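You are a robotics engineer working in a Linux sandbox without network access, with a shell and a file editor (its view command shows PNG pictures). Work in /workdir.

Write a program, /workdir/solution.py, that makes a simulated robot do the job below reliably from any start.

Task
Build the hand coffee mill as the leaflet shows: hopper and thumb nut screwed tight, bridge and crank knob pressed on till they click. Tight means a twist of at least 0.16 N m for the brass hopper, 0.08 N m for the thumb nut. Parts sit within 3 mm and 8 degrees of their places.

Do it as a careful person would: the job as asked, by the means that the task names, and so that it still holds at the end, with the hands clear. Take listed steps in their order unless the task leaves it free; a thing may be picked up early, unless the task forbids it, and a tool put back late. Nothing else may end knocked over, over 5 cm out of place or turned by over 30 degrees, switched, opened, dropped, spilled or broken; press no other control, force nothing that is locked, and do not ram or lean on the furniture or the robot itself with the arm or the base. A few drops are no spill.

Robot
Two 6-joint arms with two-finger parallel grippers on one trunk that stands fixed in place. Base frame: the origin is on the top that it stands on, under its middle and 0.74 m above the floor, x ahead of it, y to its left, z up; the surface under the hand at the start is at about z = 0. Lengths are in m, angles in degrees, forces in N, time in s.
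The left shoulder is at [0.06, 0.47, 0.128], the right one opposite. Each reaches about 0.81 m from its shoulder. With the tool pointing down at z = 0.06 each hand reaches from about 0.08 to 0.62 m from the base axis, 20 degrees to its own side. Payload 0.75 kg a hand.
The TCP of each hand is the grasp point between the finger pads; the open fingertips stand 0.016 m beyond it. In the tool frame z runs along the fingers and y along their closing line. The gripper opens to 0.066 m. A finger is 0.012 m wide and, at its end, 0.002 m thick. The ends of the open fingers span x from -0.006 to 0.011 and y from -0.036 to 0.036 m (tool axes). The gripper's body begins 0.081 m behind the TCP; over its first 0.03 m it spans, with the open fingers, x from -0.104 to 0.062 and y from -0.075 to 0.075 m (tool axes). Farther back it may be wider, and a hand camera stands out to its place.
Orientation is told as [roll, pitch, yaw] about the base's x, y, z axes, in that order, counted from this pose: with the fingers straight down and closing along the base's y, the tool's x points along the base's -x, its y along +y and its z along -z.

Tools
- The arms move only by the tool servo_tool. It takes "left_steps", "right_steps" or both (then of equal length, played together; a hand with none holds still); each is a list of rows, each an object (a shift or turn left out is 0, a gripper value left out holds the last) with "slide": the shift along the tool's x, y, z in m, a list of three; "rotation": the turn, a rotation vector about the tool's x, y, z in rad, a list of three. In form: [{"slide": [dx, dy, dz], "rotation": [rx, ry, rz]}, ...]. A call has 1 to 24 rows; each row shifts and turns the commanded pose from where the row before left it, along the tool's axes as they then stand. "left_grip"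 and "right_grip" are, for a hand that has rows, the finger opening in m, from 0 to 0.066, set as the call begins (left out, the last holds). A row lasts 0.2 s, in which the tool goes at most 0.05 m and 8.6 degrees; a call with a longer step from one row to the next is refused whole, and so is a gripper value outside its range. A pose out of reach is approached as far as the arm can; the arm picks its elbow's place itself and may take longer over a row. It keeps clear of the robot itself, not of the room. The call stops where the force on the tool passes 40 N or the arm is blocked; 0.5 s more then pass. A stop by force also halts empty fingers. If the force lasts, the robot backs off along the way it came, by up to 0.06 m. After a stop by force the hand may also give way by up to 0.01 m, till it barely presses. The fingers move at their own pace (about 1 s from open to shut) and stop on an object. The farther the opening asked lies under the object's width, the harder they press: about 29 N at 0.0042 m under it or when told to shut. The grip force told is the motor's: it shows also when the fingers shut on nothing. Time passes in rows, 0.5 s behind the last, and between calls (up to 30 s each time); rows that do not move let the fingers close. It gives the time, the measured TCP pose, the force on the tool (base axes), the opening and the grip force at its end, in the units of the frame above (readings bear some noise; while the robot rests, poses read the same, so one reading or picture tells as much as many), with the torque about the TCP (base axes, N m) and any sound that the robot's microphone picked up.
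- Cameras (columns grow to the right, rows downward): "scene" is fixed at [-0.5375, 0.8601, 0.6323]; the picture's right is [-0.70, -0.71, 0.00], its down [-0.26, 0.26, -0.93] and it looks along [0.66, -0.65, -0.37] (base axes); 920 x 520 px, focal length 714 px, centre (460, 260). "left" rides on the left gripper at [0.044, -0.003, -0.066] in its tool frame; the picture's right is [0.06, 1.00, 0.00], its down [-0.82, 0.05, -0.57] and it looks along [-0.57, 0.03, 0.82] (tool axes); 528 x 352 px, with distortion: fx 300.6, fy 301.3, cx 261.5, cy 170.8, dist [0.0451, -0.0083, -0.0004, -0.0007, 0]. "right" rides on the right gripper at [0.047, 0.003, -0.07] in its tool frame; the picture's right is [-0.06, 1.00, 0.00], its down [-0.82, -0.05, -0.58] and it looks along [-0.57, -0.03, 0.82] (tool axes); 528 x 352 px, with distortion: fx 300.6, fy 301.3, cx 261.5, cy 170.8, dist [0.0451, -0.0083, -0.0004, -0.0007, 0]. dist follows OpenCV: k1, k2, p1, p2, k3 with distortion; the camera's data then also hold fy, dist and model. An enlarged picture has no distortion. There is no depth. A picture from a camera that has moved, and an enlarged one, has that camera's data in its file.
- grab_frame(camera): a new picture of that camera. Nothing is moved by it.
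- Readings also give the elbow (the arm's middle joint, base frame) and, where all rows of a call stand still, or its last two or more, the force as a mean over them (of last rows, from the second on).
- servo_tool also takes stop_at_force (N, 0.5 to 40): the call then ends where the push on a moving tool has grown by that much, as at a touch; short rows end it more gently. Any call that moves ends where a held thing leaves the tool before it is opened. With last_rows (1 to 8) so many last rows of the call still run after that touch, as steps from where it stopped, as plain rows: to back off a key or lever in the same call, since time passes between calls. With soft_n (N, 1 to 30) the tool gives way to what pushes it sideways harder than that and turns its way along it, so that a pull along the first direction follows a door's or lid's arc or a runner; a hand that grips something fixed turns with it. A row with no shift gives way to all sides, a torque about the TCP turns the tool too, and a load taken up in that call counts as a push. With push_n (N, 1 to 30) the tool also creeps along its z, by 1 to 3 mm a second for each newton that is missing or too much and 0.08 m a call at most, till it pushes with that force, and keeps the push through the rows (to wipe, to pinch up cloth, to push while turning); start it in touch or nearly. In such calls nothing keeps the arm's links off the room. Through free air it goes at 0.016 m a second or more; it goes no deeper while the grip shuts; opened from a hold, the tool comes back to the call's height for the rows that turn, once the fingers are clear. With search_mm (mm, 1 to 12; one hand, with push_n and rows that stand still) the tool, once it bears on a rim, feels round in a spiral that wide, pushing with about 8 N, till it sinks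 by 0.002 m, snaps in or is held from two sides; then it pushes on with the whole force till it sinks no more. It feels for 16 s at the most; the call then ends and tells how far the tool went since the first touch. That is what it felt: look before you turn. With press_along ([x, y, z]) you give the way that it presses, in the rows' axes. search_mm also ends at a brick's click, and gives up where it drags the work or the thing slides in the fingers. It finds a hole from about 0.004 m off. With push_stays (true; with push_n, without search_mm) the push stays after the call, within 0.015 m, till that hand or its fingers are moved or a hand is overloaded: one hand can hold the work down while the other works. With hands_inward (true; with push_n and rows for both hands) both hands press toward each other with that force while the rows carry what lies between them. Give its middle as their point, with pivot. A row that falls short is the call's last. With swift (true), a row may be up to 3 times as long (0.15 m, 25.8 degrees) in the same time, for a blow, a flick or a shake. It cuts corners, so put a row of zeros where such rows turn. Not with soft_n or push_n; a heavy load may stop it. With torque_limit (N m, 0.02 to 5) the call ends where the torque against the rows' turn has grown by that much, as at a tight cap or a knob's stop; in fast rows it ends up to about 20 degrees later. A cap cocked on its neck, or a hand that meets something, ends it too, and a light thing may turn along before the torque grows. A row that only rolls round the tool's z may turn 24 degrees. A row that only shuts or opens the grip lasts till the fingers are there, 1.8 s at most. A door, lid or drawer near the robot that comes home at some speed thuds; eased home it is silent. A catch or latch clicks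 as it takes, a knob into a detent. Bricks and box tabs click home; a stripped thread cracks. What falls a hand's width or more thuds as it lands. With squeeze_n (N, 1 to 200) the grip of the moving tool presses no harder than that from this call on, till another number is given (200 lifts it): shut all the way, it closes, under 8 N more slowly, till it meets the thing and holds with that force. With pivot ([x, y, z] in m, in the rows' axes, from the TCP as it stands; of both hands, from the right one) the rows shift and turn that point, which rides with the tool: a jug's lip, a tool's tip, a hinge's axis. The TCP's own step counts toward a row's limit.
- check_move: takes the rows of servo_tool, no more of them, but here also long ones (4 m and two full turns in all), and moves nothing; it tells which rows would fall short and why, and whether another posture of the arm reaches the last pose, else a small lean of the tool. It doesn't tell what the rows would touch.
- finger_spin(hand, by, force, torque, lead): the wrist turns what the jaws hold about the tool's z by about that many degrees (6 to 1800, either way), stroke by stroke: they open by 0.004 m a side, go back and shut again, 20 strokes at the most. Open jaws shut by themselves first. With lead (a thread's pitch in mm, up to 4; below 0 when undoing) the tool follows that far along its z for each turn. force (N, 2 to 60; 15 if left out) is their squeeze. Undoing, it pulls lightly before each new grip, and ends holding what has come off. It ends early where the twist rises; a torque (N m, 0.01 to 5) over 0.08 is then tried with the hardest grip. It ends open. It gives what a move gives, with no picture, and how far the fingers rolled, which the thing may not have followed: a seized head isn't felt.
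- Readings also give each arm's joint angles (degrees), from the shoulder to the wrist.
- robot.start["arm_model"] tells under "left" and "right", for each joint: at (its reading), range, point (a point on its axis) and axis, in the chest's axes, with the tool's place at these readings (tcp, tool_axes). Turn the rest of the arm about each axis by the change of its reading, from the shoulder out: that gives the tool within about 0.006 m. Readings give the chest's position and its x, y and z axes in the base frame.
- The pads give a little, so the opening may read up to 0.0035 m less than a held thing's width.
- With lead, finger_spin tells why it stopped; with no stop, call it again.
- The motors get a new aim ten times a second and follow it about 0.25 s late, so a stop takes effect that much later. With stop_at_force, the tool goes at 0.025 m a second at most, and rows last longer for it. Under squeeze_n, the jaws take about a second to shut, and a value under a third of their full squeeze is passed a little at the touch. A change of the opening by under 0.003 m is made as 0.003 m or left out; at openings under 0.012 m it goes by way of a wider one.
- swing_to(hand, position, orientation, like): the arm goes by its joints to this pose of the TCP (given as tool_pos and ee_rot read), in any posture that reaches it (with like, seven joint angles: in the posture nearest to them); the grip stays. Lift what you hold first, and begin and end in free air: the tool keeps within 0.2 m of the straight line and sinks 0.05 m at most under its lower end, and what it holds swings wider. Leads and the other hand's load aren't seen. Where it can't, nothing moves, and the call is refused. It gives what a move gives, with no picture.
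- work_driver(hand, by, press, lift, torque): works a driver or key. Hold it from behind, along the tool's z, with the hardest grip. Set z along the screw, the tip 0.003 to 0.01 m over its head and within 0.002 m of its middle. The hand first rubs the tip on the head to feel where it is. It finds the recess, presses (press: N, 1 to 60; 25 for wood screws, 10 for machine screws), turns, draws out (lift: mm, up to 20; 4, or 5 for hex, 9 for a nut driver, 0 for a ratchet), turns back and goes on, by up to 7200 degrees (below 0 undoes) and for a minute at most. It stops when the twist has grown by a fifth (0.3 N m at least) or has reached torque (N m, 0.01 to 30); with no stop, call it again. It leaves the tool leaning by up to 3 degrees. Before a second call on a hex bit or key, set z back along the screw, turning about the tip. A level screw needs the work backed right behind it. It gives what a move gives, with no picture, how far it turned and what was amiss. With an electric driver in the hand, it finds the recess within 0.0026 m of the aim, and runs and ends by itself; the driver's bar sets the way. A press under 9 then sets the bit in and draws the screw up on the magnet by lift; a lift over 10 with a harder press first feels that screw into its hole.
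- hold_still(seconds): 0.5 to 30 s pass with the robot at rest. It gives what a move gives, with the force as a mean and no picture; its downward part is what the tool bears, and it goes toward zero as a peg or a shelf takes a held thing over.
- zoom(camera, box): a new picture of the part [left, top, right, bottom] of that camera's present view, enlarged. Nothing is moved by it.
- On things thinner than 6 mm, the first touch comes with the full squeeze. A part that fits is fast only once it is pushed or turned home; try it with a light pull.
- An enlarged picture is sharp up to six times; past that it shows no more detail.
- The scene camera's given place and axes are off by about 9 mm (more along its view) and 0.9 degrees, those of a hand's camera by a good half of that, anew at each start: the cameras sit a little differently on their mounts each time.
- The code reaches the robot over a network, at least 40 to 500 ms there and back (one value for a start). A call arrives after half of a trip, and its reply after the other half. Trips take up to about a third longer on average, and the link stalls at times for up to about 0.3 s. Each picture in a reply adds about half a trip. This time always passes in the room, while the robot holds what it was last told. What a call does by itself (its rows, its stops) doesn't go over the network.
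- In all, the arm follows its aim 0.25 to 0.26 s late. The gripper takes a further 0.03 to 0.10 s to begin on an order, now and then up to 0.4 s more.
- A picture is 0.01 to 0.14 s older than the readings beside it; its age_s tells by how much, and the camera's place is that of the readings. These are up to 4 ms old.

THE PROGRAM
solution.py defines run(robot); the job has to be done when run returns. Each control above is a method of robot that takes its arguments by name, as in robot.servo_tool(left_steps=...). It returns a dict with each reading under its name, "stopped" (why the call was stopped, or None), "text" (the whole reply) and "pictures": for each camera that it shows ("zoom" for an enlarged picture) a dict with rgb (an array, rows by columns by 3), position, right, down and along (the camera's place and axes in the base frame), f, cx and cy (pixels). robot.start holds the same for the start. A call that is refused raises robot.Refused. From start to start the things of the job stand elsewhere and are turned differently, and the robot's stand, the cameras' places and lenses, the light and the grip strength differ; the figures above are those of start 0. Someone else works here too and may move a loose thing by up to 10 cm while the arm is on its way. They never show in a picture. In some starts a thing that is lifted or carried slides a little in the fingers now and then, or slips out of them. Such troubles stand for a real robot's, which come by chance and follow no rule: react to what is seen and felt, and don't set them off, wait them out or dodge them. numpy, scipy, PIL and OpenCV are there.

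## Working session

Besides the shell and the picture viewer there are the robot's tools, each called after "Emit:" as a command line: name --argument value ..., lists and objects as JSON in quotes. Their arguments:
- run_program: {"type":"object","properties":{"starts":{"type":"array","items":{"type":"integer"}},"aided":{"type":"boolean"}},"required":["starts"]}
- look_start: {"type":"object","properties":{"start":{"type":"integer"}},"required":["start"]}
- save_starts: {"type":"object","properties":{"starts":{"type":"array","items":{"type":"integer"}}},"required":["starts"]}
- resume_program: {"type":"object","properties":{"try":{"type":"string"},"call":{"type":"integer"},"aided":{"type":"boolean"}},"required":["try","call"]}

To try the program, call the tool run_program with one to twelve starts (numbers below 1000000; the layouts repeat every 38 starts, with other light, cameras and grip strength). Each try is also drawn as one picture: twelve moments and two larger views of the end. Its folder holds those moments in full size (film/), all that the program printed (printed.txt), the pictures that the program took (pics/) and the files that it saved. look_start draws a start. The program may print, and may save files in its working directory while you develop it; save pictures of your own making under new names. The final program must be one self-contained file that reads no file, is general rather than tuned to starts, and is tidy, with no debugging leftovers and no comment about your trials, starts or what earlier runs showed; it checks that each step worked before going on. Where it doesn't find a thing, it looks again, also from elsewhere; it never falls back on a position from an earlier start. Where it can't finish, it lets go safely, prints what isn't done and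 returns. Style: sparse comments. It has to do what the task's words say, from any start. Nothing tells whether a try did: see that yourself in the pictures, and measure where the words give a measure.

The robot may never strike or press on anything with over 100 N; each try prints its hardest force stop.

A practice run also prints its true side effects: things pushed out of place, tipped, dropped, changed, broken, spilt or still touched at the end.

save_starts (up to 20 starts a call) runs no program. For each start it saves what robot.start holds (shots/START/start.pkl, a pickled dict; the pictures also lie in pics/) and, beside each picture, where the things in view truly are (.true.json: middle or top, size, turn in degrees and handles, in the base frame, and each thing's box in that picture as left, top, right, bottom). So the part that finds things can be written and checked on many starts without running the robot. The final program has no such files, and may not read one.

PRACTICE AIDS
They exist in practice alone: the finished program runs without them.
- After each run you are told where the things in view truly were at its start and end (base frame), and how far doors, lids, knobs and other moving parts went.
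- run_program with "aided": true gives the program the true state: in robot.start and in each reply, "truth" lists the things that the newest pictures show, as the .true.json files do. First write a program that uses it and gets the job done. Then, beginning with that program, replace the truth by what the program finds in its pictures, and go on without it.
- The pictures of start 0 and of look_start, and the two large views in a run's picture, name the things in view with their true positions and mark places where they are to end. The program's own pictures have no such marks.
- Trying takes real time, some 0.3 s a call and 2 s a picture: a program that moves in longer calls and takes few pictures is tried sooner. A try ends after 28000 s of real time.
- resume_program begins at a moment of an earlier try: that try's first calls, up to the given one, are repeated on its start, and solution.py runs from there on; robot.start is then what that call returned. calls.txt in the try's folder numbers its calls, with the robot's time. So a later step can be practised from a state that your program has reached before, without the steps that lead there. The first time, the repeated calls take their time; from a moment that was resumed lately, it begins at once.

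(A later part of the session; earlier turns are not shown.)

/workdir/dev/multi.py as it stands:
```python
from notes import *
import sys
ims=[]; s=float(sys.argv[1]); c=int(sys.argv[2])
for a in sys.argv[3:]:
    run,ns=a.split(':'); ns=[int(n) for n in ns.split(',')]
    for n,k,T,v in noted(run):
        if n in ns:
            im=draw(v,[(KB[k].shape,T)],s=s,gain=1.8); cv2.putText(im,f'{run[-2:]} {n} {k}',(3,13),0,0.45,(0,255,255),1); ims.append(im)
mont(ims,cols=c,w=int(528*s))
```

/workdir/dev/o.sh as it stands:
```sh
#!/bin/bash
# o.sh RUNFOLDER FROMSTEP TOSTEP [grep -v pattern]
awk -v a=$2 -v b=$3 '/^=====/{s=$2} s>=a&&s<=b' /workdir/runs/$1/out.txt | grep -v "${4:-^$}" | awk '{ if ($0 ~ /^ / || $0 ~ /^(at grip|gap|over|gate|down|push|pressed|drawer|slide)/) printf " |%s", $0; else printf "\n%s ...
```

Emit:
run_program --starts '[78,79,80,84,86,87,88,89,90,91,93,109]' --aided true

```text
start 78: the program ran to its end; ended at 1734 s after 885 calls; force stops 0; side effects: none; picture: runs/047_start78/film.png
truly, at the start (base frame, m): mill case middle [0.337, -0.027, 0.045], turned -166.0 degrees; grounds drawer middle [0.287, 0.38, 0.029], turned -54.0 degrees; ball bearing middle [0.109, 0.156, 0.004], turned 152.0 degrees; ball bearing middle [0.165, 0.167, 0.004], turned 108.0 degrees; spindle middle [0.445, 0.345, 0.074], turned -90.0 degrees; cone burr middle [0.372, 0.266, 0.019], turned -52.0 degrees; ring burr middle [0.469, 0.12, 0.019], turned -144.0 degrees; hopper lid middle [0.111, -0.322, 0.006], turned -52.0 degrees; spacer middle [0.197, -0.321, 0.004], turned 99.0 degrees; crank middle [0.327, -0.338, 0.022], turned -69.0 degrees; brass hopper middle [0.493, 0.231, 0.04], turned -153.0 degrees; bearing bridge middle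 [0.201, -0.212, 0.008], turned -78.0 degrees; thumb nut middle [0.503, -0.265, 0.017], turned -167.0 degrees; crank knob middle [0.417, -0.148, 0.016], turned -120.0 degrees; burr board middle [0.36, 0.26, 0.017], turned -90.0 degrees; crank board middle [0.369, -0.313, 0.008], turned -89.0 degrees
truly, at the end (base frame, m): mill case middle [0.194, -0.005, 0.045], turned 93.0 degrees; spindle middle [0.194, -0.005, 0.124], turned -150.0 degrees; cone burr middle [0.194, -0.005, 0.096], turned -81.0 degrees; ring burr middle [0.195, -0.005, 0.093], turned -157.0 degrees; hopper lid middle [0.194, -0.005, 0.156], turned -134.0 degrees; spacer middle [0.194, -0.005, 0.165], turned 154.0 degrees; crank middle [0.194, 0.034, 0.181], turned 90.0 degrees; brass hopper middle [0.194, -0.005, 0.111], turned 146.0 degrees; bearing bridge middle [0.194, -0.005, 0.143], turned -128.0 degrees; thumb nut middle [0.194, -0.005, 0.186], turned -152.0 degrees; crank knob middle [0.194, 0.074, 0.19], turned -89.0 degrees; crank board middle [0.369, -0.313, 0.008], turned -89.0 degrees; burr board middle [0.358, 0.257, 0.017], turned -90.0 degrees; mill leaflet middle [0.632, -0.27, 0.133], turned -90.0 degrees
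The mill is built. 885 3821

start 79: the program ran to its end; ended at 2950 s after 1490 calls; force stops 0; side effects: none; picture: runs/047_start79/film.png
truly, at the start (base frame, m): mill case middle [0.35, -0.029, 0.045], turned -99.0 degrees; grounds drawer middle [0.276, 0.325, 0.029], turned -161.0 degrees; ball bearing middle [0.301, 0.172, 0.013], turned -142.0 degrees; ball bearing middle [0.211, 0.24, 0.01], turned -74.0 degrees; spindle middle [0.431, 0.347, 0.074], turned -85.0 degrees; cone burr middle [0.358, 0.331, 0.019], turned -109.0 degrees; ring burr middle [0.43, 0.281, 0.022], turned -180.0 degrees; hopper lid middle [0.154, -0.288, 0.006], turned 8.0 degrees; spacer middle [0.282, -0.236, 0.013], turned -110.0 degrees; crank middle [0.368, -0.392, 0.022], turned 60.0 degrees; brass hopper middle [0.489, 0.139, 0.037], turned 27.0 degrees; bearing bridge middle [0.224, -0.164, 0.016], turned 19.0 degrees; thumb nut middle [0.475, -0.375, 0.017], turned 5.0 degrees; crank knob middle [0.412, -0.246, 0.025], turned 167.0 degrees; burr board middle [0.354, 0.255, 0.017], turned -85.0 degrees; crank board middle [0.362, -0.266, 0.008], turned -91.0 degrees
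truly, at the end (base frame, m): mill case middle [0.191, 0.002, 0.045], turned 85.0 degrees; grounds drawer middle [0.209, 0.001, 0.034], turned 85.0 degrees; ball bearing middle [0.191, 0.002, 0.15], turned -2.0 degrees; spindle middle [0.191, 0.002, 0.124], turned 26.0 degrees; cone burr middle [0.191, 0.002, 0.096], turned 22.0 degrees; ring burr middle [0.191, 0.002, 0.093], turned 144.0 degrees; hopper lid middle [0.19, 0.002, 0.156], turned -172.0 degrees; spacer middle [0.19, 0.003, 0.165], turned 43.0 degrees; crank middle [0.193, 0.042, 0.181], turned 86.0 degrees; brass hopper middle [0.191, 0.002, 0.111], turned -128.0 degrees; bearing bridge middle [0.191, 0.002, 0.143], turned -45.0 degrees; thumb nut middle [0.19, 0.003, 0.186], turned -153.0 degrees; crank knob middle [0.44, -0.351, 0.025], turned -135.0 degrees; crank board middle [0.362, -0.266, 0.008], turned -91.0 degrees; burr board middle [0.354, 0.255, 0.017], turned -85.0 degrees; mill leaflet middle [0.63, -0.288, 0.133], turned -89.0 degrees
Trouble: the mill was not where it had been.
Trouble: the thumb nut is not tight.
Trouble: the crank knob is not on its pin.
Trouble: the crank knob does not go on.
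Trouble: the crank knob does not go on.
Trouble: the crank knob does not go on.
Trouble: the crank knob does not go on.
Trouble: the crank knob does not go on.
Not done from the crank knob

start 80: the program ran to its end; ended at 2374 s after 1141 calls; force stops 0; side effects: none; picture: runs/047_start80/film.png
truly, at the start (base frame, m): mill case middle [0.32, -0.018, 0.045], turned 4.0 degrees; grounds drawer middle [0.278, 0.34, 0.029], turned 55.0 degrees; ball bearing middle [0.168, 0.145, 0.004], turned 115.0 degrees; ball bearing middle [0.265, 0.211, 0.013], turned 85.0 degrees; spindle middle [0.453, 0.363, 0.074], turned -88.0 degrees; cone burr middle [0.451, 0.29, 0.019], turned -103.0 degrees; ring burr middle [0.339, 0.196, 0.022], turned -68.0 degrees; hopper lid middle [0.219, -0.268, 0.012], turned 34.0 degrees; spacer middle [0.127, -0.334, 0.004], turned 39.0 degrees; crank middle [0.379, -0.302, 0.026], turned -63.0 degrees; brass hopper middle [0.46, 0.138, 0.038], turned -47.0 degrees; bearing bridge middle [0.183, -0.158, 0.007], turned 70.0 degrees; thumb nut middle [0.456, -0.181, 0.017], turned 41.0 degrees; crank knob middle [0.357, -0.168, 0.025], turned -50.0 degrees; burr board middle [0.372, 0.275, 0.017], turned -88.0 degrees; crank board middle [0.37, -0.293, 0.008], turned -89.0 degrees
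truly, at the end (base frame, m): mill case middle [0.195, 0.003, 0.045], turned 88.0 degrees; grounds drawer middle [0.211, 0.003, 0.034], turned 88.0 degrees; spindle middle [0.195, 0.004, 0.124], turned -151.0 degrees; cone burr middle [0.195, 0.003, 0.096], turned -153.0 degrees; ring burr middle [0.195, 0.003, 0.093], turned -91.0 degrees; hopper lid middle [0.194, 0.003, 0.156], turned -24.0 degrees; spacer middle [0.194, 0.004, 0.165], turned -48.0 degrees; crank middle [0.195, 0.043, 0.18], turned 89.0 degrees; brass hopper middle [0.195, 0.003, 0.111], turned -29.0 degrees; bearing bridge middle [0.195, 0.003, 0.143], turned 18.0 degrees; thumb nut middle [0.195, 0.004, 0.186], turned 73.0 degrees; crank knob middle [0.195, 0.083, 0.189], turned -92.0 degrees; crank board middle [0.37, -0.293, 0.008], turned -89.0 degrees; burr board middle [0.372, 0.275, 0.017], turned -88.0 degrees; mill leaflet middle [0.626, -0.27, 0.133], turned -89.0 degrees
Trouble: the crank knob is not on its pin.
The mill is built. 1141 4726

start 84: the program ran to its end; ended at 2077 s after 938 calls; force stops 0; side effects: none; picture: runs/047_start84/film.png
truly, at the start (base frame, m): mill case middle [0.44, -0.001, 0.045], turned -180.0 degrees; grounds drawer middle [0.263, 0.136, 0.027], turned -109.0 degrees; ball bearing middle [0.249, 0.352, 0.013], turned -39.0 degrees; ball bearing middle [0.159, 0.208, 0.004], turned -150.0 degrees; spindle middle [0.467, 0.343, 0.074], turned -95.0 degrees; cone burr middle [0.506, 0.228, 0.019], turned 103.0 degrees; ring burr middle [0.506, 0.124, 0.019], turned -176.0 degrees; hopper lid middle [0.305, -0.403, 0.015], turned 13.0 degrees; spacer middle [0.175, -0.365, 0.004], turned 119.0 degrees; crank middle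 [0.384, -0.179, 0.024], turned -138.0 degrees; brass hopper middle [0.423, 0.204, 0.04], turned -69.0 degrees; bearing bridge middle [0.134, -0.203, 0.007], turned 166.0 degrees; crank knob middle [0.411, -0.263, 0.025], turned -106.0 degrees; crank board middle [0.37, -0.299, 0.008], turned -88.0 degrees; burr board middle [0.374, 0.266, 0.017], turned -95.0 degrees; mill leaflet middle [0.632, -0.263, 0.133], turned -90.0 degrees
truly, at the end (base frame, m): mill case middle [0.195, 0.002, 0.045], turned 92.0 degrees; grounds drawer middle [0.211, 0.003, 0.034], turned 92.0 degrees; cone burr middle [0.195, 0.002, 0.096], turned 20.0 degrees; ring burr middle [0.195, 0.002, 0.093], turned 162.0 degrees; hopper lid middle [0.195, 0.002, 0.156], turned 11.0 degrees; spacer middle [0.195, 0.002, 0.165], turned 94.0 degrees; crank middle [0.195, 0.041, 0.181], turned 90.0 degrees; brass hopper middle [0.195, 0.002, 0.111], turned -130.0 degrees; bearing bridge middle [0.195, 0.002, 0.143], turned 107.0 degrees; thumb nut middle [0.195, 0.002, 0.186], turned 139.0 degrees; crank knob middle [0.194, 0.081, 0.191], turned -78.0 degrees; crank board middle [0.37, -0.299, 0.008], turned -88.0 degrees; burr board middle [0.374, 0.266, 0.017], turned -95.0 degrees; mill leaflet middle [0.632, -0.263, 0.133], turned -90.0 degrees
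The mill is built. 938 4137

start 86: the program ran to its end; ended at 2938 s after 1300 calls; force stops 0; side effects: none; picture: runs/047_start86/film.png
truly, at the start (base frame, m): mill case middle [0.374, -0.045, 0.045], turned -3.0 degrees; grounds drawer middle [0.152, 0.195, 0.027], turned 98.0 degrees; ball bearing middle [0.178, 0.279, 0.013], turned -170.0 degrees; spindle middle [0.393, 0.335, 0.074], turned -90.0 degrees; cone burr middle [0.385, 0.294, 0.019], turned -30.0 degrees; ring burr middle [0.283, 0.362, 0.022], turned 86.0 degrees; hopper lid middle [0.033, -0.241, 0.006], turned -131.0 degrees; spacer middle [0.254, -0.259, 0.013], turned -123.0 degrees; crank middle [0.29, -0.386, 0.022], turned 145.0 degrees; brass hopper middle [0.378, 0.11, 0.038], turned 78.0 degrees; bearing bridge middle [0.154, -0.19, 0.012], turned 127.0 degrees; thumb nut middle [0.431, -0.24, 0.017], turned 147.0 degrees; crank knob middle [0.405, -0.38, 0.025], turned 77.0 degrees; burr board middle [0.308, 0.251, 0.017], turned -90.0 degrees; crank board middle [0.31, -0.286, 0.008], turned -90.0 degrees; mill leaflet middle [0.573, -0.257, 0.133], turned -89.0 degrees
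truly, at the end (base frame, m): mill case middle [0.196, 0.0, 0.045], turned 88.0 degrees; spindle middle [0.196, -0.001, 0.124], turned 167.0 degrees; cone burr middle [0.196, -0.001, 0.096], turned -90.0 degrees; ring burr middle [0.195, 0.0, 0.093], turned 35.0 degrees; hopper lid middle [0.196, -0.001, 0.156], turned -92.0 degrees; spacer middle [0.196, -0.001, 0.166], turned -62.0 degrees; crank middle [0.181, 0.035, 0.181], turned 112.0 degrees; brass hopper middle [0.196, 0.0, 0.111], turned 63.0 degrees; bearing bridge middle [0.196, 0.0, 0.143], turned 173.0 degrees; thumb nut middle [0.196, -0.001, 0.186], turned 135.0 degrees; crank knob middle [0.393, -0.339, 0.025], turned 164.0 degrees; crank board middle [0.31, -0.286, 0.008], turned -90.0 degrees; burr board middle [0.308, 0.251, 0.017], turned -90.0 degrees; mill leaflet middle [0.573, -0.257, 0.133], turned -89.0 degrees
Trouble: the right arm stopped in row 12 (right hand): the held thing left the tool.
Trouble: the crank knob is not on its pin.
Trouble: a pose is out of reach of the right arm.
Trouble: the crank knob is not on its pin.
Trouble: the crank knob does not go on.
Trouble: the crank knob does not go on.
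Trouble: a pose is out of reach of the right arm.
Trouble: a pose is out of reach of the right arm.
Not done from the crank knob

start 87: the program ran to its end; ended at 1854 s after 944 calls; force stops 1, the hardest at 40 N; side effects: none; picture: runs/047_start87/film.png
truly, at the start (base frame, m): mill case middle [0.42, -0.025, 0.045], turned -67.0 degrees; grounds drawer middle [0.302, 0.384, 0.029], turned 17.0 degrees; ball bearing middle [0.146, 0.163, 0.004], turned 82.0 degrees; ball bearing middle [0.279, 0.143, 0.013], turned 106.0 degrees; spindle middle [0.506, 0.301, 0.074], turned -103.0 degrees; cone burr middle [0.428, 0.259, 0.019], turned -141.0 degrees; ring burr middle [0.359, 0.129, 0.022], turned -78.0 degrees; hopper lid middle [0.089, -0.237, 0.006], turned 52.0 degrees; spacer middle [0.182, -0.198, 0.004], turned -94.0 degrees; crank middle [0.393, -0.249, 0.027], turned -80.0 degrees; brass hopper middle [0.5, 0.137, 0.04], turned -177.0 degrees; bearing bridge middle [0.296, -0.413, 0.016], turned 155.0 degrees; thumb nut middle [0.362, -0.168, 0.017], turned -19.0 degrees; crank knob middle [0.414, -0.327, 0.025], turned -177.0 degrees; crank board middle [0.36, -0.29, 0.008], turned -90.0 degrees; burr board middle [0.404, 0.237, 0.017], turned -103.0 degrees
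truly, at the end (base frame, m): mill case middle [0.198, -0.004, 0.045], turned 96.0 degrees; grounds drawer middle [0.214, -0.002, 0.034], turned 96.0 degrees; cone burr middle [0.197, -0.004, 0.096], turned 28.0 degrees; ring burr middle [0.198, -0.004, 0.093], turned -102.0 degrees; hopper lid middle [0.197, -0.004, 0.156], turned -4.0 degrees; spacer middle [0.197, -0.003, 0.165], turned -76.0 degrees; crank middle [0.192, 0.036, 0.181], turned 98.0 degrees; brass hopper middle [0.198, -0.004, 0.111], turned 84.0 degrees; bearing bridge middle [0.198, -0.004, 0.143], turned -87.0 degrees; thumb nut middle [0.197, -0.003, 0.186], turned -104.0 degrees; crank knob middle [0.187, 0.075, 0.19], turned -140.0 degrees; crank board middle [0.36, -0.29, 0.008], turned -90.0 degrees; burr board middle [0.404, 0.237, 0.017], turned -103.0 degrees; mill leaflet middle [0.624, -0.284, 0.133], turned -89.0 degrees
Trouble: the crank does not go on.
The mill is built. 944 3885

start 88: the program ran to its end; ended at 1106 s after 414 calls; force stops 0; side effects: none; picture: runs/047_start88/film.png
truly, at the start (base frame, m): mill case middle [0.316, -0.014, 0.045], turned 120.0 degrees; grounds drawer middle [0.302, 0.203, 0.029], turned 154.0 degrees; ball bearing middle [0.177, 0.14, 0.004], turned 45.0 degrees; ball bearing middle [0.264, 0.321, 0.013], turned -169.0 degrees; spindle middle [0.484, 0.35, 0.074], turned -99.0 degrees; cone burr middle [0.389, 0.232, 0.019], turned 55.0 degrees; ring burr middle [0.47, 0.124, 0.019], turned -117.0 degrees; hopper lid middle [0.108, -0.274, 0.006], turned 155.0 degrees; spacer middle [0.25, -0.288, 0.013], turned 116.0 degrees; crank middle [0.441, -0.193, 0.022], turned 113.0 degrees; brass hopper middle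 [0.474, 0.286, 0.04], turned 57.0 degrees; bearing bridge middle [0.299, -0.195, 0.016], turned -45.0 degrees; thumb nut middle [0.427, -0.358, 0.017], turned 59.0 degrees; crank knob middle [0.355, -0.299, 0.025], turned 165.0 degrees; crank board middle [0.365, -0.273, 0.008], turned -90.0 degrees; burr board middle [0.386, 0.28, 0.017], turned -99.0 degrees
truly, at the end (base frame, m): mill case middle [0.184, 0.006, 0.045], turned 95.0 degrees; grounds drawer middle [0.201, 0.008, 0.034], turned 95.0 degrees; ball bearing middle [0.184, -0.001, 0.103], turned -22.0 degrees; ball bearing middle [0.264, 0.321, 0.013], turned -169.0 degrees; spindle middle [0.179, -0.054, 0.079], turned 172.0 degrees; cone burr middle [0.389, 0.232, 0.019], turned 55.0 degrees; ring burr middle [0.47, 0.124, 0.019], turned -117.0 degrees; hopper lid middle [0.108, -0.274, 0.006], turned 155.0 degrees; spacer middle [0.25, -0.288, 0.013], turned 116.0 degrees; crank middle [0.441, -0.193, 0.022], turned 113.0 degrees; brass hopper middle [0.474, 0.286, 0.04], turned 57.0 degrees; bearing bridge middle [0.299, -0.195, 0.016], turned -45.0 degrees; thumb nut middle [0.427, -0.358, 0.017], turned 59.0 degrees; crank knob middle [0.355, -0.299, 0.025], turned 165.0 degrees; crank board middle [0.365, -0.273, 0.008], turned -90.0 degrees; burr board middle [0.386, 0.28, 0.017], turned -99.0 degrees
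Trouble: the spindle is not in its seat.
Trouble: the spindle cannot be gripped where it lies.
Trouble: the spindle cannot be gripped where it lies.
Trouble: the spindle cannot be gripped where it lies.
Trouble: the spindle cannot be gripped where it lies.
Trouble: the spindle cannot be gripped where it lies.
Not done from the spindle

start 89: the program ran to its end; ended at 2026 s after 981 calls; force stops 0; side effects: none; picture: runs/047_start89/film.png
truly, at the start (base frame, m): mill case middle [0.302, -0.018, 0.045], turned -5.0 degrees; grounds drawer middle [0.282, 0.328, 0.029], turned -134.0 degrees; ball bearing middle [0.052, 0.13, 0.004], turned 167.0 degrees; ball bearing middle [0.109, 0.127, 0.004], turned -165.0 degrees; spindle middle [0.447, 0.377, 0.074], turned -75.0 degrees; cone burr middle [0.387, 0.159, 0.019], turned 13.0 degrees; ring burr middle [0.463, 0.173, 0.022], turned -24.0 degrees; hopper lid middle [0.124, -0.149, 0.006], turned 94.0 degrees; spacer middle [0.069, -0.219, 0.004], turned 73.0 degrees; crank middle [0.328, -0.429, 0.021], turned 88.0 degrees; brass hopper middle [0.504, 0.326, 0.04], turned -7.0 degrees; bearing bridge middle [0.3, -0.182, 0.016], turned -73.0 degrees; thumb nut middle [0.379, -0.314, 0.017], turned 122.0 degrees; crank knob middle [0.499, -0.186, 0.025], turned -61.0 degrees; crank board middle [0.36, -0.29, 0.008], turned -90.0 degrees; mill leaflet middle [0.63, -0.275, 0.133], turned -90.0 degrees
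truly, at the end (base frame, m): mill case middle [0.199, 0.003, 0.045], turned 92.0 degrees; grounds drawer middle [0.216, 0.004, 0.034], turned 92.0 degrees; cone burr middle [0.199, 0.003, 0.096], turned -102.0 degrees; ring burr middle [0.2, 0.003, 0.093], turned -73.0 degrees; hopper lid middle [0.199, 0.003, 0.156], turned 41.0 degrees; spacer middle [0.199, 0.004, 0.165], turned 77.0 degrees; crank middle [0.199, 0.043, 0.181], turned 91.0 degrees; brass hopper middle [0.199, 0.003, 0.111], turned -49.0 degrees; bearing bridge middle [0.199, 0.003, 0.143], turned 19.0 degrees; thumb nut middle [0.199, 0.004, 0.186], turned 101.0 degrees; crank knob middle [0.198, 0.083, 0.19], turned -10.0 degrees; crank board middle [0.36, -0.29, 0.008], turned -90.0 degrees; burr board middle [0.387, 0.272, 0.017], turned -75.0 degrees; mill leaflet middle [0.63, -0.275, 0.133], turned -90.0 degrees
The mill is built. 981 4507

start 90: the program ran to its end; ended at 1885 s after 851 calls; force stops 0; side effects: none; picture: runs/047_start90/film.png
truly, at the start (base frame, m): mill case middle [0.332, -0.009, 0.045], turned 43.0 degrees; grounds drawer middle [0.245, 0.271, 0.029], turned -90.0 degrees; ball bearing middle [0.173, 0.213, 0.004], turned 102.0 degrees; ball bearing middle [0.225, 0.183, 0.013], turned -171.0 degrees; spindle middle [0.445, 0.348, 0.074], turned -90.0 degrees; cone burr middle [0.479, 0.391, 0.019], turned 158.0 degrees; ring burr middle [0.496, 0.234, 0.022], turned 116.0 degrees; hopper lid middle [0.27, -0.262, 0.015], turned 105.0 degrees; spacer middle [0.081, -0.3, 0.004], turned -41.0 degrees; crank middle [0.336, -0.197, 0.022], turned 2.0 degrees; brass hopper middle [0.403, 0.252, 0.04], turned -73.0 degrees; bearing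 bridge middle [0.159, -0.158, 0.007], turned 100.0 degrees; thumb nut middle [0.363, -0.305, 0.017], turned 18.0 degrees; crank knob middle [0.42, -0.382, 0.025], turned 144.0 degrees; crank board middle [0.371, -0.256, 0.008], turned -87.0 degrees; burr board middle [0.359, 0.263, 0.017], turned -90.0 degrees
truly, at the end (base frame, m): mill case middle [0.195, 0.002, 0.045], turned 95.0 degrees; grounds drawer middle [0.211, 0.004, 0.034], turned 95.0 degrees; ring burr middle [0.194, 0.002, 0.093], turned 71.0 degrees; hopper lid middle [0.195, 0.002, 0.156], turned 90.0 degrees; spacer middle [0.194, 0.003, 0.165], turned -121.0 degrees; crank middle [0.192, 0.042, 0.181], turned 94.0 degrees; brass hopper middle [0.195, 0.002, 0.111], turned -106.0 degrees; bearing bridge middle [0.195, 0.002, 0.144], turned 36.0 degrees; thumb nut middle [0.194, 0.003, 0.186], turned 14.0 degrees; crank knob middle [0.189, 0.082, 0.191], turned -173.0 degrees; burr board middle [0.359, 0.263, 0.017], turned -90.0 degrees; crank board middle [0.371, -0.256, 0.008], turned -87.0 degrees; mill leaflet middle [0.63, -0.275, 0.133], turned -90.0 degrees
Trouble: the drawer is not shut.
The mill is built. 851 3924

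start 91: the program ran to its end; ended at 1842 s after 879 calls; force stops 0; side effects: none; picture: runs/047_start91/film.png
truly, at the start (base frame, m): mill case middle [0.279, -0.04, 0.045], turned 124.0 degrees; grounds drawer middle [0.134, 0.16, 0.024], turned -123.0 degrees; ball bearing middle [0.213, 0.282, 0.013], turned 156.0 degrees; ball bearing middle [0.253, 0.154, 0.013], turned -168.0 degrees; spindle middle [0.381, 0.328, 0.074], turned -80.0 degrees; cone burr middle [0.433, 0.169, 0.019], turned 154.0 degrees; ring burr middle [0.276, 0.288, 0.022], turned 118.0 degrees; hopper lid middle [0.009, -0.186, 0.006], turned -160.0 degrees; spacer middle [0.246, -0.402, 0.013], turned 86.0 degrees; crank middle [0.296, -0.281, 0.026], turned 19.0 degrees; brass hopper middle [0.334, 0.141, 0.04], turned 43.0 degrees; bearing bridge middle [0.225, -0.205, 0.016], turned -90.0 degrees; thumb nut middle [0.383, -0.277, 0.017], turned -19.0 degrees; crank knob middle [0.441, -0.39, 0.025], turned -38.0 degrees; crank board middle [0.31, -0.29, 0.008], turned -90.0 degrees; burr board middle [0.313, 0.229, 0.017], turned -80.0 degrees
truly, at the end (base frame, m): mill case middle [0.187, 0.004, 0.045], turned 94.0 degrees; spindle middle [0.187, 0.004, 0.124], turned -151.0 degrees; cone burr middle [0.188, 0.004, 0.096], turned 102.0 degrees; ring burr middle [0.187, 0.003, 0.093], turned 92.0 degrees; hopper lid middle [0.187, 0.004, 0.156], turned 96.0 degrees; spacer middle [0.187, 0.004, 0.165], turned 115.0 degrees; crank middle [0.187, 0.043, 0.181], turned 89.0 degrees; brass hopper middle [0.187, 0.004, 0.111], turned -2.0 degrees; bearing bridge middle [0.187, 0.004, 0.143], turned -145.0 degrees; thumb nut middle [0.187,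 0.005, 0.186], turned 160.0 degrees; crank knob middle [0.188, 0.083, 0.191], turned 33.0 degrees; crank board middle [0.31, -0.29, 0.008], turned -90.0 degrees; burr board middle [0.313, 0.229, 0.017], turned -80.0 degrees; mill leaflet middle [0.582, -0.264, 0.133], turned -90.0 degrees
Trouble: the right arm stopped in row 6 (right hand): the held thing left the tool.
The mill is built. 879 3729

start 93: the program ran to its end; ended at 2067 s after 915 calls; force stops 0; side effects: none; picture: runs/047_start93/film.png
truly, at the start (base frame, m): mill case middle [0.434, -0.06, 0.045], turned -68.0 degrees; grounds drawer middle [0.221, 0.376, 0.029], turned -102.0 degrees; ball bearing middle [0.132, 0.231, 0.004], turned -141.0 degrees; ball bearing middle [0.212, 0.143, 0.009], turned -153.0 degrees; spindle middle [0.445, 0.345, 0.074], turned -90.0 degrees; cone burr middle [0.513, 0.217, 0.015], turned 101.0 degrees; ring burr middle [0.365, 0.117, 0.019], turned -138.0 degrees; hopper lid middle [0.306, -0.32, 0.015], turned -27.0 degrees; spacer middle [0.141, -0.234, 0.004], turned -123.0 degrees; crank middle [0.43, -0.265, 0.022], turned -96.0 degrees; brass hopper middle [0.503, 0.134, 0.036], turned 43.0 degrees; bearing bridge middle [0.289, -0.2, 0.014], turned -175.0 degrees; thumb nut middle [0.378, -0.376, 0.017], turned -104.0 degrees; crank knob middle [0.494, -0.368, 0.025], turned -42.0 degrees; crank board middle [0.362, -0.338, 0.008], turned -90.0 degrees; burr board middle [0.36, 0.26, 0.017], turned -90.0 degrees
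truly, at the end (base frame, m): mill case middle [0.191, -0.001, 0.045], turned 96.0 degrees; grounds drawer middle [0.208, 0.001, 0.034], turned 96.0 degrees; spindle middle [0.191, -0.002, 0.124], turned -155.0 degrees; cone burr middle [0.191, -0.001, 0.096], turned 60.0 degrees; ring burr middle [0.191, -0.002, 0.093], turned -152.0 degrees; hopper lid middle [0.191, -0.002, 0.156], turned 78.0 degrees; spacer middle [0.191, -0.002, 0.165], turned -128.0 degrees; crank middle [0.192, 0.037, 0.181], turned 89.0 degrees; brass hopper middle [0.191, -0.001, 0.111], turned 3.0 degrees; bearing bridge middle [0.191, -0.001, 0.143], turned -111.0 degrees; thumb nut middle [0.191, -0.002, 0.186], turned -25.0 degrees; crank knob middle [0.03, 0.052, 0.014], turned 61.0 degrees; crank board middle [0.362, -0.338, 0.008], turned -90.0 degrees; burr board middle [0.36, 0.26, 0.017], turned -90.0 degrees; mill leaflet middle [0.63, -0.275, 0.133], turned -90.0 degrees
Trouble: the crank knob is not on its pin.
Trouble: the crank knob cannot be gripped where it lies.
Trouble: the right arm has no place to look from.
Trouble: the right arm has no place to look from.
Trouble: the right arm has no place to look from.
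Trouble: the right arm has no place to look from.
Not done from the crank knob

start 109: the program ran to its end; ended at 1509 s after 450 calls; force stops 0; side effects: none; picture: runs/047_start109/film.png
truly, at the start (base frame, m): mill case middle [0.299, -0.036, 0.045], turned -95.0 degrees; grounds drawer middle [0.264, 0.381, 0.026], turned -105.0 degrees; ball bearing middle [0.26, 0.133, 0.01], turned 179.0 degrees; ball bearing middle [0.148, 0.249, 0.004], turned 5.0 degrees; spindle middle [0.505, 0.325, 0.074], turned -98.0 degrees; cone burr middle [0.459, 0.308, 0.019], turned -150.0 degrees; ring burr middle [0.477, 0.123, 0.022], turned -158.0 degrees; hopper lid middle [0.275, -0.321, 0.015], turned -28.0 degrees; spacer middle [0.212, -0.382, 0.008], turned -64.0 degrees; crank middle [0.428, -0.425, 0.022], turned -96.0 degrees; brass hopper middle [0.435, 0.232, 0.04], turned 86.0 degrees; bearing bridge middle [0.226, -0.2, 0.014], turned 162.0 degrees; thumb nut middle [0.329, -0.412, 0.017], turned -120.0 degrees; crank knob middle [0.492, -0.276, 0.025], turned -114.0 degrees; crank board middle [0.366, -0.297, 0.008], turned -94.0 degrees; burr board middle [0.409, 0.253, 0.017], turned -98.0 degrees
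truly, at the end (base frame, m): mill case middle [0.196, -0.006, 0.045], turned 86.0 degrees; ball bearing middle [0.26, 0.133, 0.01], turned 179.0 degrees; ball bearing middle [0.196, -0.007, 0.08], turned 10.0 degrees; spindle middle [0.188, 0.012, 0.094], turned -159.0 degrees; cone burr middle [0.459, 0.308, 0.019], turned -150.0 degrees; ring burr middle [0.477, 0.123, 0.022], turned -158.0 degrees; hopper lid middle [0.275, -0.321, 0.015], turned -28.0 degrees; spacer middle [0.212, -0.382, 0.008], turned -64.0 degrees; crank middle [0.428, -0.425, 0.022], turned -96.0 degrees; brass hopper middle [0.435, 0.232, 0.04], turned 86.0 degrees; bearing bridge middle [0.226, -0.2, 0.014], turned 162.0 degrees; thumb nut middle [0.329, -0.412, 0.017], turned -120.0 degrees; crank knob middle [0.492, -0.276, 0.025], turned -114.0 degrees; crank board middle [0.366, -0.297, 0.008], turned -94.0 degrees; burr board middle [0.409, 0.253, 0.017], turned -98.0 degrees; mill leaflet middle [0.63, -0.275, 0.133], turned -90.0 degrees
Trouble: the spindle is not in its seat.
Trouble: the spindle cannot be gripped where it lies.
Trouble: the spindle cannot be gripped where it lies.
Trouble: the spindle cannot be gripped where it lies.
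Trouble: the spindle cannot be gripped where it lies.
Trouble: the spindle cannot be gripped where it lies.
Not done from the spindle
```

```bash
cd /workdir; for s in 88 109; do W=1700 dev/o.sh 047_start$s 4 5 | head -12 | grep -v "^TRUE"; done; grep -h "^grip spindle" runs/047_start*/out.txt | grep -v inf | cut -c1-80
```

```text
===== 4 the lower bearing call 197 t 776 | see#199 bearing 0.86 
examined bearing 0.86 0.69 1 bearing [188.1 136.9 5.2] 0.40
grip bearing 0.42 (0.00 0.034 [67.2 10.6 114.7 1.0 60.4 -3.3]) | see#201 bearing 0.92 119 [0.68 -0.16 0.79 -0.06 -0.02 0.00] |at grip [0.01 -0.21 0.36] |gap 20.6 | held#207 bearing 0.93 100 [-0.07 0.39 0.22 -0.03 -0.08 -0.00] | see#209 mill 0.76 216 [1.4 0.7 0.0 0.1 0 -0.1] | held#210 bearing 0.96 100 [-0.00 -0.00 0.01 -0.10 -0.04 0.00] |over 0.080 [0.1 -0.3 3.1 -0.1 -0.1 -0.1] |gate 0.080 0 -0.57 | see#216 mill 0.77 207 [0.32 0.21 0.00 0.03 -0.04 0.13] | held#217 bearing 0.88 100 [0.1 -0.4 0.5 -7.4 -1.9 -0.1] |over 0.080 [-0.2 1.5 2.3 0.3 0.1 0.1] |gate 0.080 1 -1.10 |over 0.080 [-0.2 1.7 3.3 0.1 0.1 0.0] |gate 0.080 2 -0.98 |over 0.080 [-0.1 -1.2 3.2 0.0 0.0 0.0] |gate 0.080 3 -0.150 |over 0.080 [-1.0 -0.4 2.8 -0.2 0 0.0] |gate 0.080 4 -1.08 |over 0.080 [1.1 0.7 2.9 0.0 0.1 0.0] |gate 0.080 5 -0.050 | see#249 mill 0.73 189 [-0.58 0.10 0.16 0.03 0.12 0.07] | held#250 bearing 0.83 107 [0.1 -0.6 0.5 -8.3 -2.2 -0.2] |over 0.080 [0.0 0.2 2.2 0.0 0.1 -0.1] |gate 0.080 6 0.190 |down 0.075 5.2 |push 7.0 1.64 2.32 |push 7.0 0.171 10.2 |push 7.0 0.230 10.7 |push 14.0 0.29 13.3 |push 21.0 0.30 21.9 |pressed bearing 0.30
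===== 5 the spindle call 268 t 908 | see#270 spindle 0.88 
examined spindle 0.88 0 1 spindle [502.5 337.9 72.5] 0.91
grip spindle 0.44 (0.00 0.020 [14.8 21.4 72.5 1.0 91.8 4.3]) | see#272 spindle 0.71 148 [-1.27 0.67 1.16 -0.27 0.11 -0.00] |at grip [0.06 1.07 1.05] |gap 6.7 | held#281 spindle 0.65 81 [1.4 -0.7 0.1 -1.1 -2.2 0] | see#284 mill 0.73 330 [0.36 -0.52 -0.01 -0.08 -0.18 -0.12] | held#285 spindle 0.74 80 [0.27 -0.23 0.48 -0.87 -0.33 0.01] |over 0.084 [-0.1 0.1 2.4 0.1 0.0 -0.1] |gate 0.084 0 -4.0 |down 0.078 1.92 |push 7 20.3 10.5 |push 14 17.8 12.1 |push 14 16.8 12.9 |push 21 14.4 22.4 |push 21 14.3 24.7 |push 7.0 11.6 9.4 |push 7.0 10.7 11.5 |push 14.0 10.3 12.1 |push 21.0 10.1 22.0 |push 26.0 9.9 22.2 |pressed spindle 9.9 |push 7.4 4.6 4.5 |push 7.4 4.0 8.5 |push 14.7 3.7 17.7 |push 22.1 3.7 22.5 |push 27.3 3.7 27.5 |pressed spindle 3.7 |push 7.7 3.6 6.5 |push 7.7 3.2 12.0 |push 15.4 3.2 19.6 |push 23.1 3.2 27.4 |pressed spindle 3.2 |push 8.0 3.4 9.0 |push 8.0 3.1 11.9 |push 16.1 3.1 18.6 |push 24.1 3.1 24.0 |push 29.9 3.1 32.4 |pressed spindle 3.1 |push 8.4 3.6 6.0 |push 8.4 3.3 13.2 |push 16.8 3.2 19.0 |push 25.2 3.1 24.5 |push 31.2 2.96 30.8 |pressed spindle 2.96 | see#339 mill 0.67 466 [-0.48 -0.25 -0.36 0.01 -0.01 -0.01] | built#340 spindle 0.32 158 [1.6 6.0 -3.2 -1.1 -0.8 0] | see#342 mill 0.65 495 [-0.30 -0.26 -0.35 -0.13 -0.07 -0.00] | built#343 spindle 0.32 158 [-5.4 -0.6 -2.6 0.2 -0.1 0.0]
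!! 343 Trouble: the spindle is not in its seat. | see#346 spindle 0.82 | see#348 spindle 0.64 
examined spindle 0.64 0.55 2 spindle [218.9 2.7 63.6] 89.9
grip spindle inf False
grip spindle inf False

===== 4 the lower bearing call 240 t 841 | see#242 bearing 0.86 
examined bearing 0.86 0.69 1 bearing [142.6 251.4 5.0] 0.49
grip bearing 0.229 (0.00 0.034 [69.7 -9.1 139.6 0.1 48.2 -7.0]) | see#244 bearing 0.91 119 [0.13 0.24 0.58 -0.07 -0.11 0.00] |at grip [-0.64 -0.00 -0.57] |gap 20.4 | held#251 bearing 0.96 100 [0.45 -0.97 0.10 -0.20 -0.22 -0.00] | see#253 mill 0.78 226 [-0.17 0.52 -0.09 0.07 -0.25 0.07] | held#254 bearing 0.94 100 [-0.05 0.04 0.08 -0.11 0.19 -0.00] |over 0.080 [-0.7 0 2.5 0.1 0.1 -0.2] |gate 0.080 0 -3.1 |down 0.075 1.94 |push 7.0 0.45 6.8 |push 7.0 0.35 8.7 |push 14.0 0.238 17.6 |push 21.0 0.238 23.1 |pressed bearing 0.238
===== 5 the spindle call 275 t 899 | see#277 spindle 0.70 
examined spindle 0.70 0.55 1 spindle [500.5 328.3 68.5] 0.38
grip spindle 0.070 (0.00 0.020 [18.2 22.2 71.3 0.1 85.1 1.4]) | see#279 spindle 0.68 147 [-0.69 0.16 0.51 -0.01 0.11 -0.00] |at grip [0.44 1.00 0.98] |gap 6.7 | held#287 spindle 0.73 83 [-1.03 0.52 0.93 0.19 0.44 -0.00] | see#290 mill 0.66 337 [0.50 -0.45 -0.31 -0.21 -0.05 -0.38] | held#291 spindle 0.47 69 [1.0 1.7 2.8 7.9 2.9 -0.1] |over 0.084 [-0.3 -0.3 2.7 -0.2 0.1 0] |gate 0.084 0 -6.3 |down 0.078 -0.216 |push 7 8.2 2.09 |push 7 0.174 2.34 |push 7 -0.193 12.6 |push 14 -2.59 12.6 |push 14 -5.2 12.1 |push 14 -7.6 12.5 |push 14 -7.7 16.7 |push 21 -7.7 20.6 |push 7.0 -6.7 6.3 |push 7.0 -6.7 11.7 |push 14.0 -6.8 16.2 |push 21.0 -6.8 22.1 |pressed spindle -6.8 | see#318 mill 0.73 464 [-0.22 -0.10 0.30 0.04 0.08 0.22] | built#319 spindle 0.40 158 [-3.8 6.1 7.3 0.7 0.7 0] | see#321 mill 0.70 486 [0.02 0.00 -0.42 0.11 -0.22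 0.08] | built#322 spindle 0.27 155 [-2.1 -1.7 -0.3 -0.4 0.8 0.0]
!! 322 Trouble: the spindle is not in its seat. | see#325 spindle 0.76 | see#327 spindle 0.46 | see#329 spindle 0.43 
examined spindle 0.43
try spindle 0.49 [240.0 140.7 56.2] | see#340 spindle 0.56 | see#342 spindle 0.31 
examined spindle 0.29
grip spindle 0.070 (0.00 0.020 [18.2 22.2 71.3 0.1 85.1 1.4])
grip spindle 0.40 (0.00 0.020 [17.0 10.7 88.0 2.0 81.7 1.3])
grip spindle 0.54 (0.00 0.020 [20.1 8.8 91.7 -4.4 80.2 3.9])
grip spindle 0.55 (0.000 0.020 [14.2 8.6 91.4 2.9 76.8 4.1])
grip spindle 0.35 (0.00 0.020 [17.6 15.6 81.3 -1.2 84.5 2.7])
grip spindle 0.37 (0.00 0.020 [23.0 0.3 101.6 -0.8 74.9 -5.8])
grip spindle 0.60 (0.00 0.020 [21.4 27.6 63.2 -2.0 91.6 7.4])
grip spindle 0.44 (0.00 0.020 [14.8 21.4 72.5 1.0 91.8 4.3])
grip spindle 0.207 (0.00 0.020 [13.4 9.1 90.1 0.2 80.8 -3.8])
grip spindle 0.42 (0.00 0.020 [18.1 10.1 89.2 -1.1 80.0 2.5])
grip spindle 0.80 (0.00 0.020 [25.8 1.7 100.3 -5.0 79.1 -4.6])
grip spindle 0.38 (0.00 0.020 [18.1 11.6 86.9 -0.8 82.9 2.4])
```

```bash
cd /workdir; for s in 79 80 86 93; do W=1300 dev/o.sh 047_start$s 15 15 "^try\|^examined" | head -5; done
```

```text
===== 15 the crank knob call 984 t 4578 | see#988 mill 0.68 380 [0.00 0.05 -0.16 0.05 -0.12 -0.19] | built#989 crank 0.72 99 [0.21 0.71 -0.09 -0.61 -1.02 -1.10] | see#991 crank knob 0.86 
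grip crank knob 25.7 (25.0 0.040 [32.5 4.1 121.5 -2.1 32.2 5.2]) | see#993 crank knob 0.91 94 [0.2 -1.3 1.4 -0.1 -0.2 0] |at grip [-0.33 0.08 -0.26] |gap 26.5 | held#1002 crank knob 0.94 71 [-0.41 -0.54 -0.23 -0.25 -0.08 0.10] | see#1004 mill 0.00 [0.00 0.00 -0.07 -0.21 0.37 0.00] | held#1005 crank knob 0.93 71 [-0.00 -0.02 0.01 -0.02 -0.06 0.03] | built#1006 crank 0.79 21 [0.3 2.2 0.3 -3.6 -0.3 -1.1] |over 0.195 [0.7 1.1 3.3 -0.1 -0.1 0.0] |gate 0.195 0 3.3 | see#1016 mill 0.00 [0.00 0.00 -0.07 -0.21 0.37 0.00] | held#1017 crank knob 0.92 71 [0.00 -0.01 0.01 0.02 -0.01 0.00] | built#1018 crank 0.38 33 [2.4 1.2 0.2 6.8 1.9 3.9] |over 0.195 [-1.0 -1.2 3.8 -0.2 0.3 0.2] |gate 0.195 1 -4.9 |down 0.177 11.6 | see#1031 mill 0.61 483 [-1.7 -0.7 -0.2 -0.2 0.1 0.1] | built#1032 crank knob 0.31 93 [-8.9 5.0 -2.9 -0.4 0.3 0.0] | built#1035 crank knob 0.31 76 [-16.7 2.4 -10.2 1.3 -1.6 15.0]
!! 1035 Trouble: the crank knob is not on its pin. | see#1040 mill 0.72 390 [1.7 0.2 0.1 -0.3 -0.2 -0.1] | built#1041 crank 0.71 89 [-1.0 0.9 0.3 -5.5 -0.7 -2.7] | see#1058 crank knob 0.75 | see#1060 crank knob 0.69 
grip crank knob inf False

===== 15 the crank knob call 1002 t 4329 | see#1006 mill 0.70 380 [-0.23 -0.06 -0.55 -0.18 -0.06 -0.08] | built#1007 crank 0.59 124 [-1.4 -5.2 -0.2 6.5 -3.1 -2.9] | see#1009 crank knob 0.91 
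grip crank knob 26.2 (25.0 0.040 [44.6 2.3 123.0 2.6 28.4 -0.8]) | see#1011 crank knob 0.95 93 [-1.5 0.7 -2.1 0.0 0.4 0.0] |at grip [0.50 0.19 0.50] |gap 26.9 | held#1018 crank knob 0.97 70 [0.30 0.24 -0.01 -0.23 -0.09 0.09] | see#1020 mill 0.00 [0.00 0.00 -0.50 0.02 0.05 -0.00] | held#1021 crank knob 0.97 70 [0.01 0.01 -0.01 0.03 0.02 -0.01] | built#1022 crank 0.52 37 [-1.9 0.1 0 0 0.5 -0.2] |over 0.195 [-0.5 0.2 3.0 -0.2 0.2 0.1] |gate 0.195 0 -3.5 |down 0.177 11.2 | see#1036 mill 0.63 459 [0.0 1.3 -0.9 0.1 -0.1 0] | built#1037 crank knob 0.40 93 [-28.2 8.6 -1.5 -0.1 -1.1 15.0] | built#1040 crank knob 0.41 71 [-8.8 -3.0 -10.7 1.0 -1.0 15.0]
!! 1040 Trouble: the crank knob is not on its pin. | see#1045 mill 0.70 382 [0.4 -1.7 1.1 -0.2 0.0 -0.1] | built#1046 crank 0.61 97 [3.2 5.5 0.4 -5.6 0.2 -1.0] | see#1053 crank knob 0.73 | see#1055 crank knob 0.71 
grip crank knob inf False

===== 15 the crank knob call 867 t 4058 | see#872 mill 0.67 380 [0.53 -0.22 -0.61 -0.30 -0.56 -0.26] | built#873 crank 0.67 89 [0.3 6.3 0.4 -1.7 0.3 -3.7] | see#875 crank knob 0.83 
grip crank knob 40.1 (35.0 0.040 [6.5 32.0 82.1 12.1 99.3 -156.0]) | see#878 crank knob 0.94 94 [1.7 1.3 0.4 0.4 -0.1 0] |at grip [-0.01 0.10 -0.16] |gap 26.9 | held#885 crank knob 0.87 72 [-0.53 0.08 0.43 -0.03 0.20 -0.03] | see#888 mill 0.00 [0.00 0.00 -0.19 0.34 0.46 -0.00] | held#889 crank knob 0.87 72 [0.00 0.01 -0.06 -0.14 0.07 -0.01] | built#890 crank 0.69 31 [2.0 -2.6 0.0 -1.4 -0.6 -0.2] |over 0.195 [-0.2 1.0 3.4 0.1 0.0 0.1] |gate 0.195 0 3.1 | see#900 mill 0.00 [0.00 0.00 -0.19 0.34 0.46 -0.00] | held#901 crank knob 0.86 72 [-0.02 -0.08 0.00 -0.32 0.09 -0.00] | built#902 crank 0.64 39 [-2.1 -3.2 -0.2 5.3 0.2 0.2] |over 0.195 [0.3 -0.4 2.3 -0.1 -0.3 0] |gate 0.195 1 -3.5 |down 0.177 9.1 | see#915 mill 0.62 462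 [-0.78 0.74 0.73 0.35 0.12 0.28] | built#916 crank knob 0.38 93 [-30.3 -4.9 -3.9 -0.3 1.2 15.0] | built#919 crank knob 0.40 56 [-19.0 -1.0 -10.2 -0.9 0.8 15.0]
!! 919 Trouble: the crank knob is not on its pin. | see#924 mill 0.65 391 [1.16 -0.70 -0.87 -0.12 -0.21 -0.20] | built#925 crank 0.65 100 [-0.15 -0.36 -0.31 0.91 -0.42 -1.10] | see#932 crank knob 0.75 | see#934 crank knob 0.77 
grip crank knob inf False

===== 15 the crank knob call 822 t 3696 | see#827 mill 0.62 370 [-0.00 -0.68 -1.01 0.05 -0.46 -0.74] | built#828 crank 0.73 102 [0.4 1.1 0.0 1.5 1.2 -6.6] | see#830 crank knob 0.76 
grip crank knob 25.6 (25.0 0.040 [11.8 8.2 115.9 4.1 32.6 -2.0]) | see#832 crank knob 0.86 93 [0.1 -0.6 1.4 0.3 0 0.0] |at grip [0.25 -0.12 0.54] |gap 26.9 | held#841 crank knob 0.95 69 [0.24 -0.00 -0.06 0.07 0.04 -0.03] | see#844 mill 0.00 [0.00 0.00 0.84 -0.01 0.47 -0.00] | held#845 crank knob 0.92 69 [0.00 0.03 -0.02 -0.05 -0.06 0.03] | built#846 crank 0.75 19 [0.0 1.0 0.3 -3.4 -0.8 -0.5] |over 0.195 [0.6 0.9 3.9 0.3 0 0] |gate 0.195 0 0.74 | see#856 mill 0.00 [0.00 0.00 0.84 -0.01 0.47 -0.00] | held#857 crank knob 0.93 69 [-0.00 0.01 -0.00 0.03 0.02 -0.01] | built#858 crank 0.49 37 [1.3 2.8 0.3 5.7 -0.6 0] |over 0.195 [-0.5 -0.1 2.6 0.0 0 0] |gate 0.195 1 -4.4 |down 0.177 10.2 | see#869 mill 0.62 449 [0.4 1.4 1.1 0.2 0.2 0.1] | built#870 crank knob 0.37 94 [-28.9 -3.6 2.1 0.1 0.7 15.0] | built#873 crank knob 0.28 76 [-15.3 1.7 -8.8 1.1 0.2 15.0]
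!! 873 Trouble: the crank knob is not on its pin. | see#878 mill 0.64 375 [-0.2 -1.3 -1.1 -0.2 -0.2 -0.1] | built#879 crank 0.71 103 [-1.9 -4.7 0.2 -2.8 1.3 0.3] | see#891 crank knob 0.60 | see#894 crank knob 0.67 
grip crank knob inf False
```

```bash
cd /workdir/dev; python3 multi.py 0.75 4 047_start79:1006,1018 047_start80:1022 047_start86:890,902 047_start93:846,858 047_start78:$(grep -o "built#[0-9]* crank 0" ../runs/047_start78/out.txt | tail -1 | grep -o "[0-9]\{3,\}"); for s in 78 84 87 89 90 91; do W=900 ./o.sh 047_start$s 15 15 "^try\|^examined" | grep "^grip" | sed 's/.*| held/held/' | cut -c1-330; done
```

```text
held#853 crank knob 0.95 71 [-0.00 -0.00 0.02 0.01 0.01 -0.01] | built#854 crank 0.69 37 [0.1 -3.2 -0.1 5.2 -1.8 0.0] |over 0.195 [-0.3 -0.4 3.4 -0.1 0.1 0.1] |gate 0.195 1 -4.4 |down 0.177 -0.90 | see#867 mill 0.60 451 [-0.37 0.36 0.33 -0.17 0.13 -0.31] | built#868 crank knob 0.91 94 [0.8 0.5 -2.3 -2.0 0.2 0.0] | built#871 cran
held#906 crank knob 0.85 72 [-0.00 -0.01 0.03 0.07 -0.00 0.00] | built#907 crank 0.59 53 [0.0 0.5 0.3 2.6 0.7 -0.5] |over 0.195 [0.2 -0.3 3.0 0 -0.1 -0.1] |gate 0.195 0 -3.9 |down 0.177 -0.099 | see#920 mill 0.59 458 [-0.84 -0.61 0.18 -0.22 0.08 -0.09] | built#921 crank knob 0.90 94 [-0.9 0.6 -2.5 -2.3 0 0.0] | built#924 crank k
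held#914 crank knob 0.95 69 [0.00 -0.02 -0.02 -0.07 0.01 -0.00] | built#915 crank 0.63 37 [0.95 1.02 -0.04 -0.78 -0.92 -0.33] |over 0.195 [-0.4 0.2 3.0 -0.3 0.1 0.1] |gate 0.195 0 -4.5 |down 0.177 2.04 | see#926 mill 0.56 463 [-1.5 -0.2 0 0 -0.1 0.1] | built#927 crank knob 0.85 94 [-1.5 0.8 -2.3 -2.5 0.1 0] | built#929 crank kno
held#930 crank knob 0.94 77 [-0.02 -0.01 -0.01 -0.07 0.05 -0.02] | built#931 crank 0.78 23 [0.1 0.4 0 -1.2 1.5 0.4] |over 0.195 [0.1 1.5 2.5 0.1 0 0.0] |gate 0.195 1 2.95 |over 0.195 [0.3 1.6 3.3 0.0 0 0.1] |gate 0.195 2 2.26 |over 0.195 [0.4 -1.2 2.5 0.1 0 0.1] |gate 0.195 3 1.16 |over 0.195 [-2.3 -0.2 2.7 -0.3 -0.1 0.1] |gate 
held#806 crank knob 0.95 70 [-0.02 0.11 0.01 0.16 0.11 -0.07] | built#807 crank 0.72 34 [2.7 -1.0 -0.2 1.3 0.8 2.6] |over 0.195 [-0.7 0.4 3.6 0 0.1 -0.1] |gate 0.195 1 1.77 |over 0.195 [-0.4 1.8 2.3 0.1 -0.1 0.1] |gate 0.195 2 1.53 |over 0.195 [0.2 -2.8 -0.6 -0.5 0.1 0.0] |gate 0.195 3 -7.9 |down 0.177 2.60 | see#833 mill 0.56 4
held#846 crank knob 0.95 70 [0.06 0.04 -0.09 -0.09 -0.08 0.04] | built#847 crank 0.67 51 [0.94 0.07 0.21 0.55 -0.67 -0.10] |over 0.195 [0.1 0.5 2.9 0.1 0 0.2] |gate 0.195 0 -4.7 |down 0.177 1.37 | see#860 mill 0.57 450 [-1.5 -0.5 0.2 -0.1 0.1 0.1] | built#861 crank knob 0.89 93 [-0.5 0 -2.5 -2.4 0.1 0] | built#864 crank knob 0.9
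```

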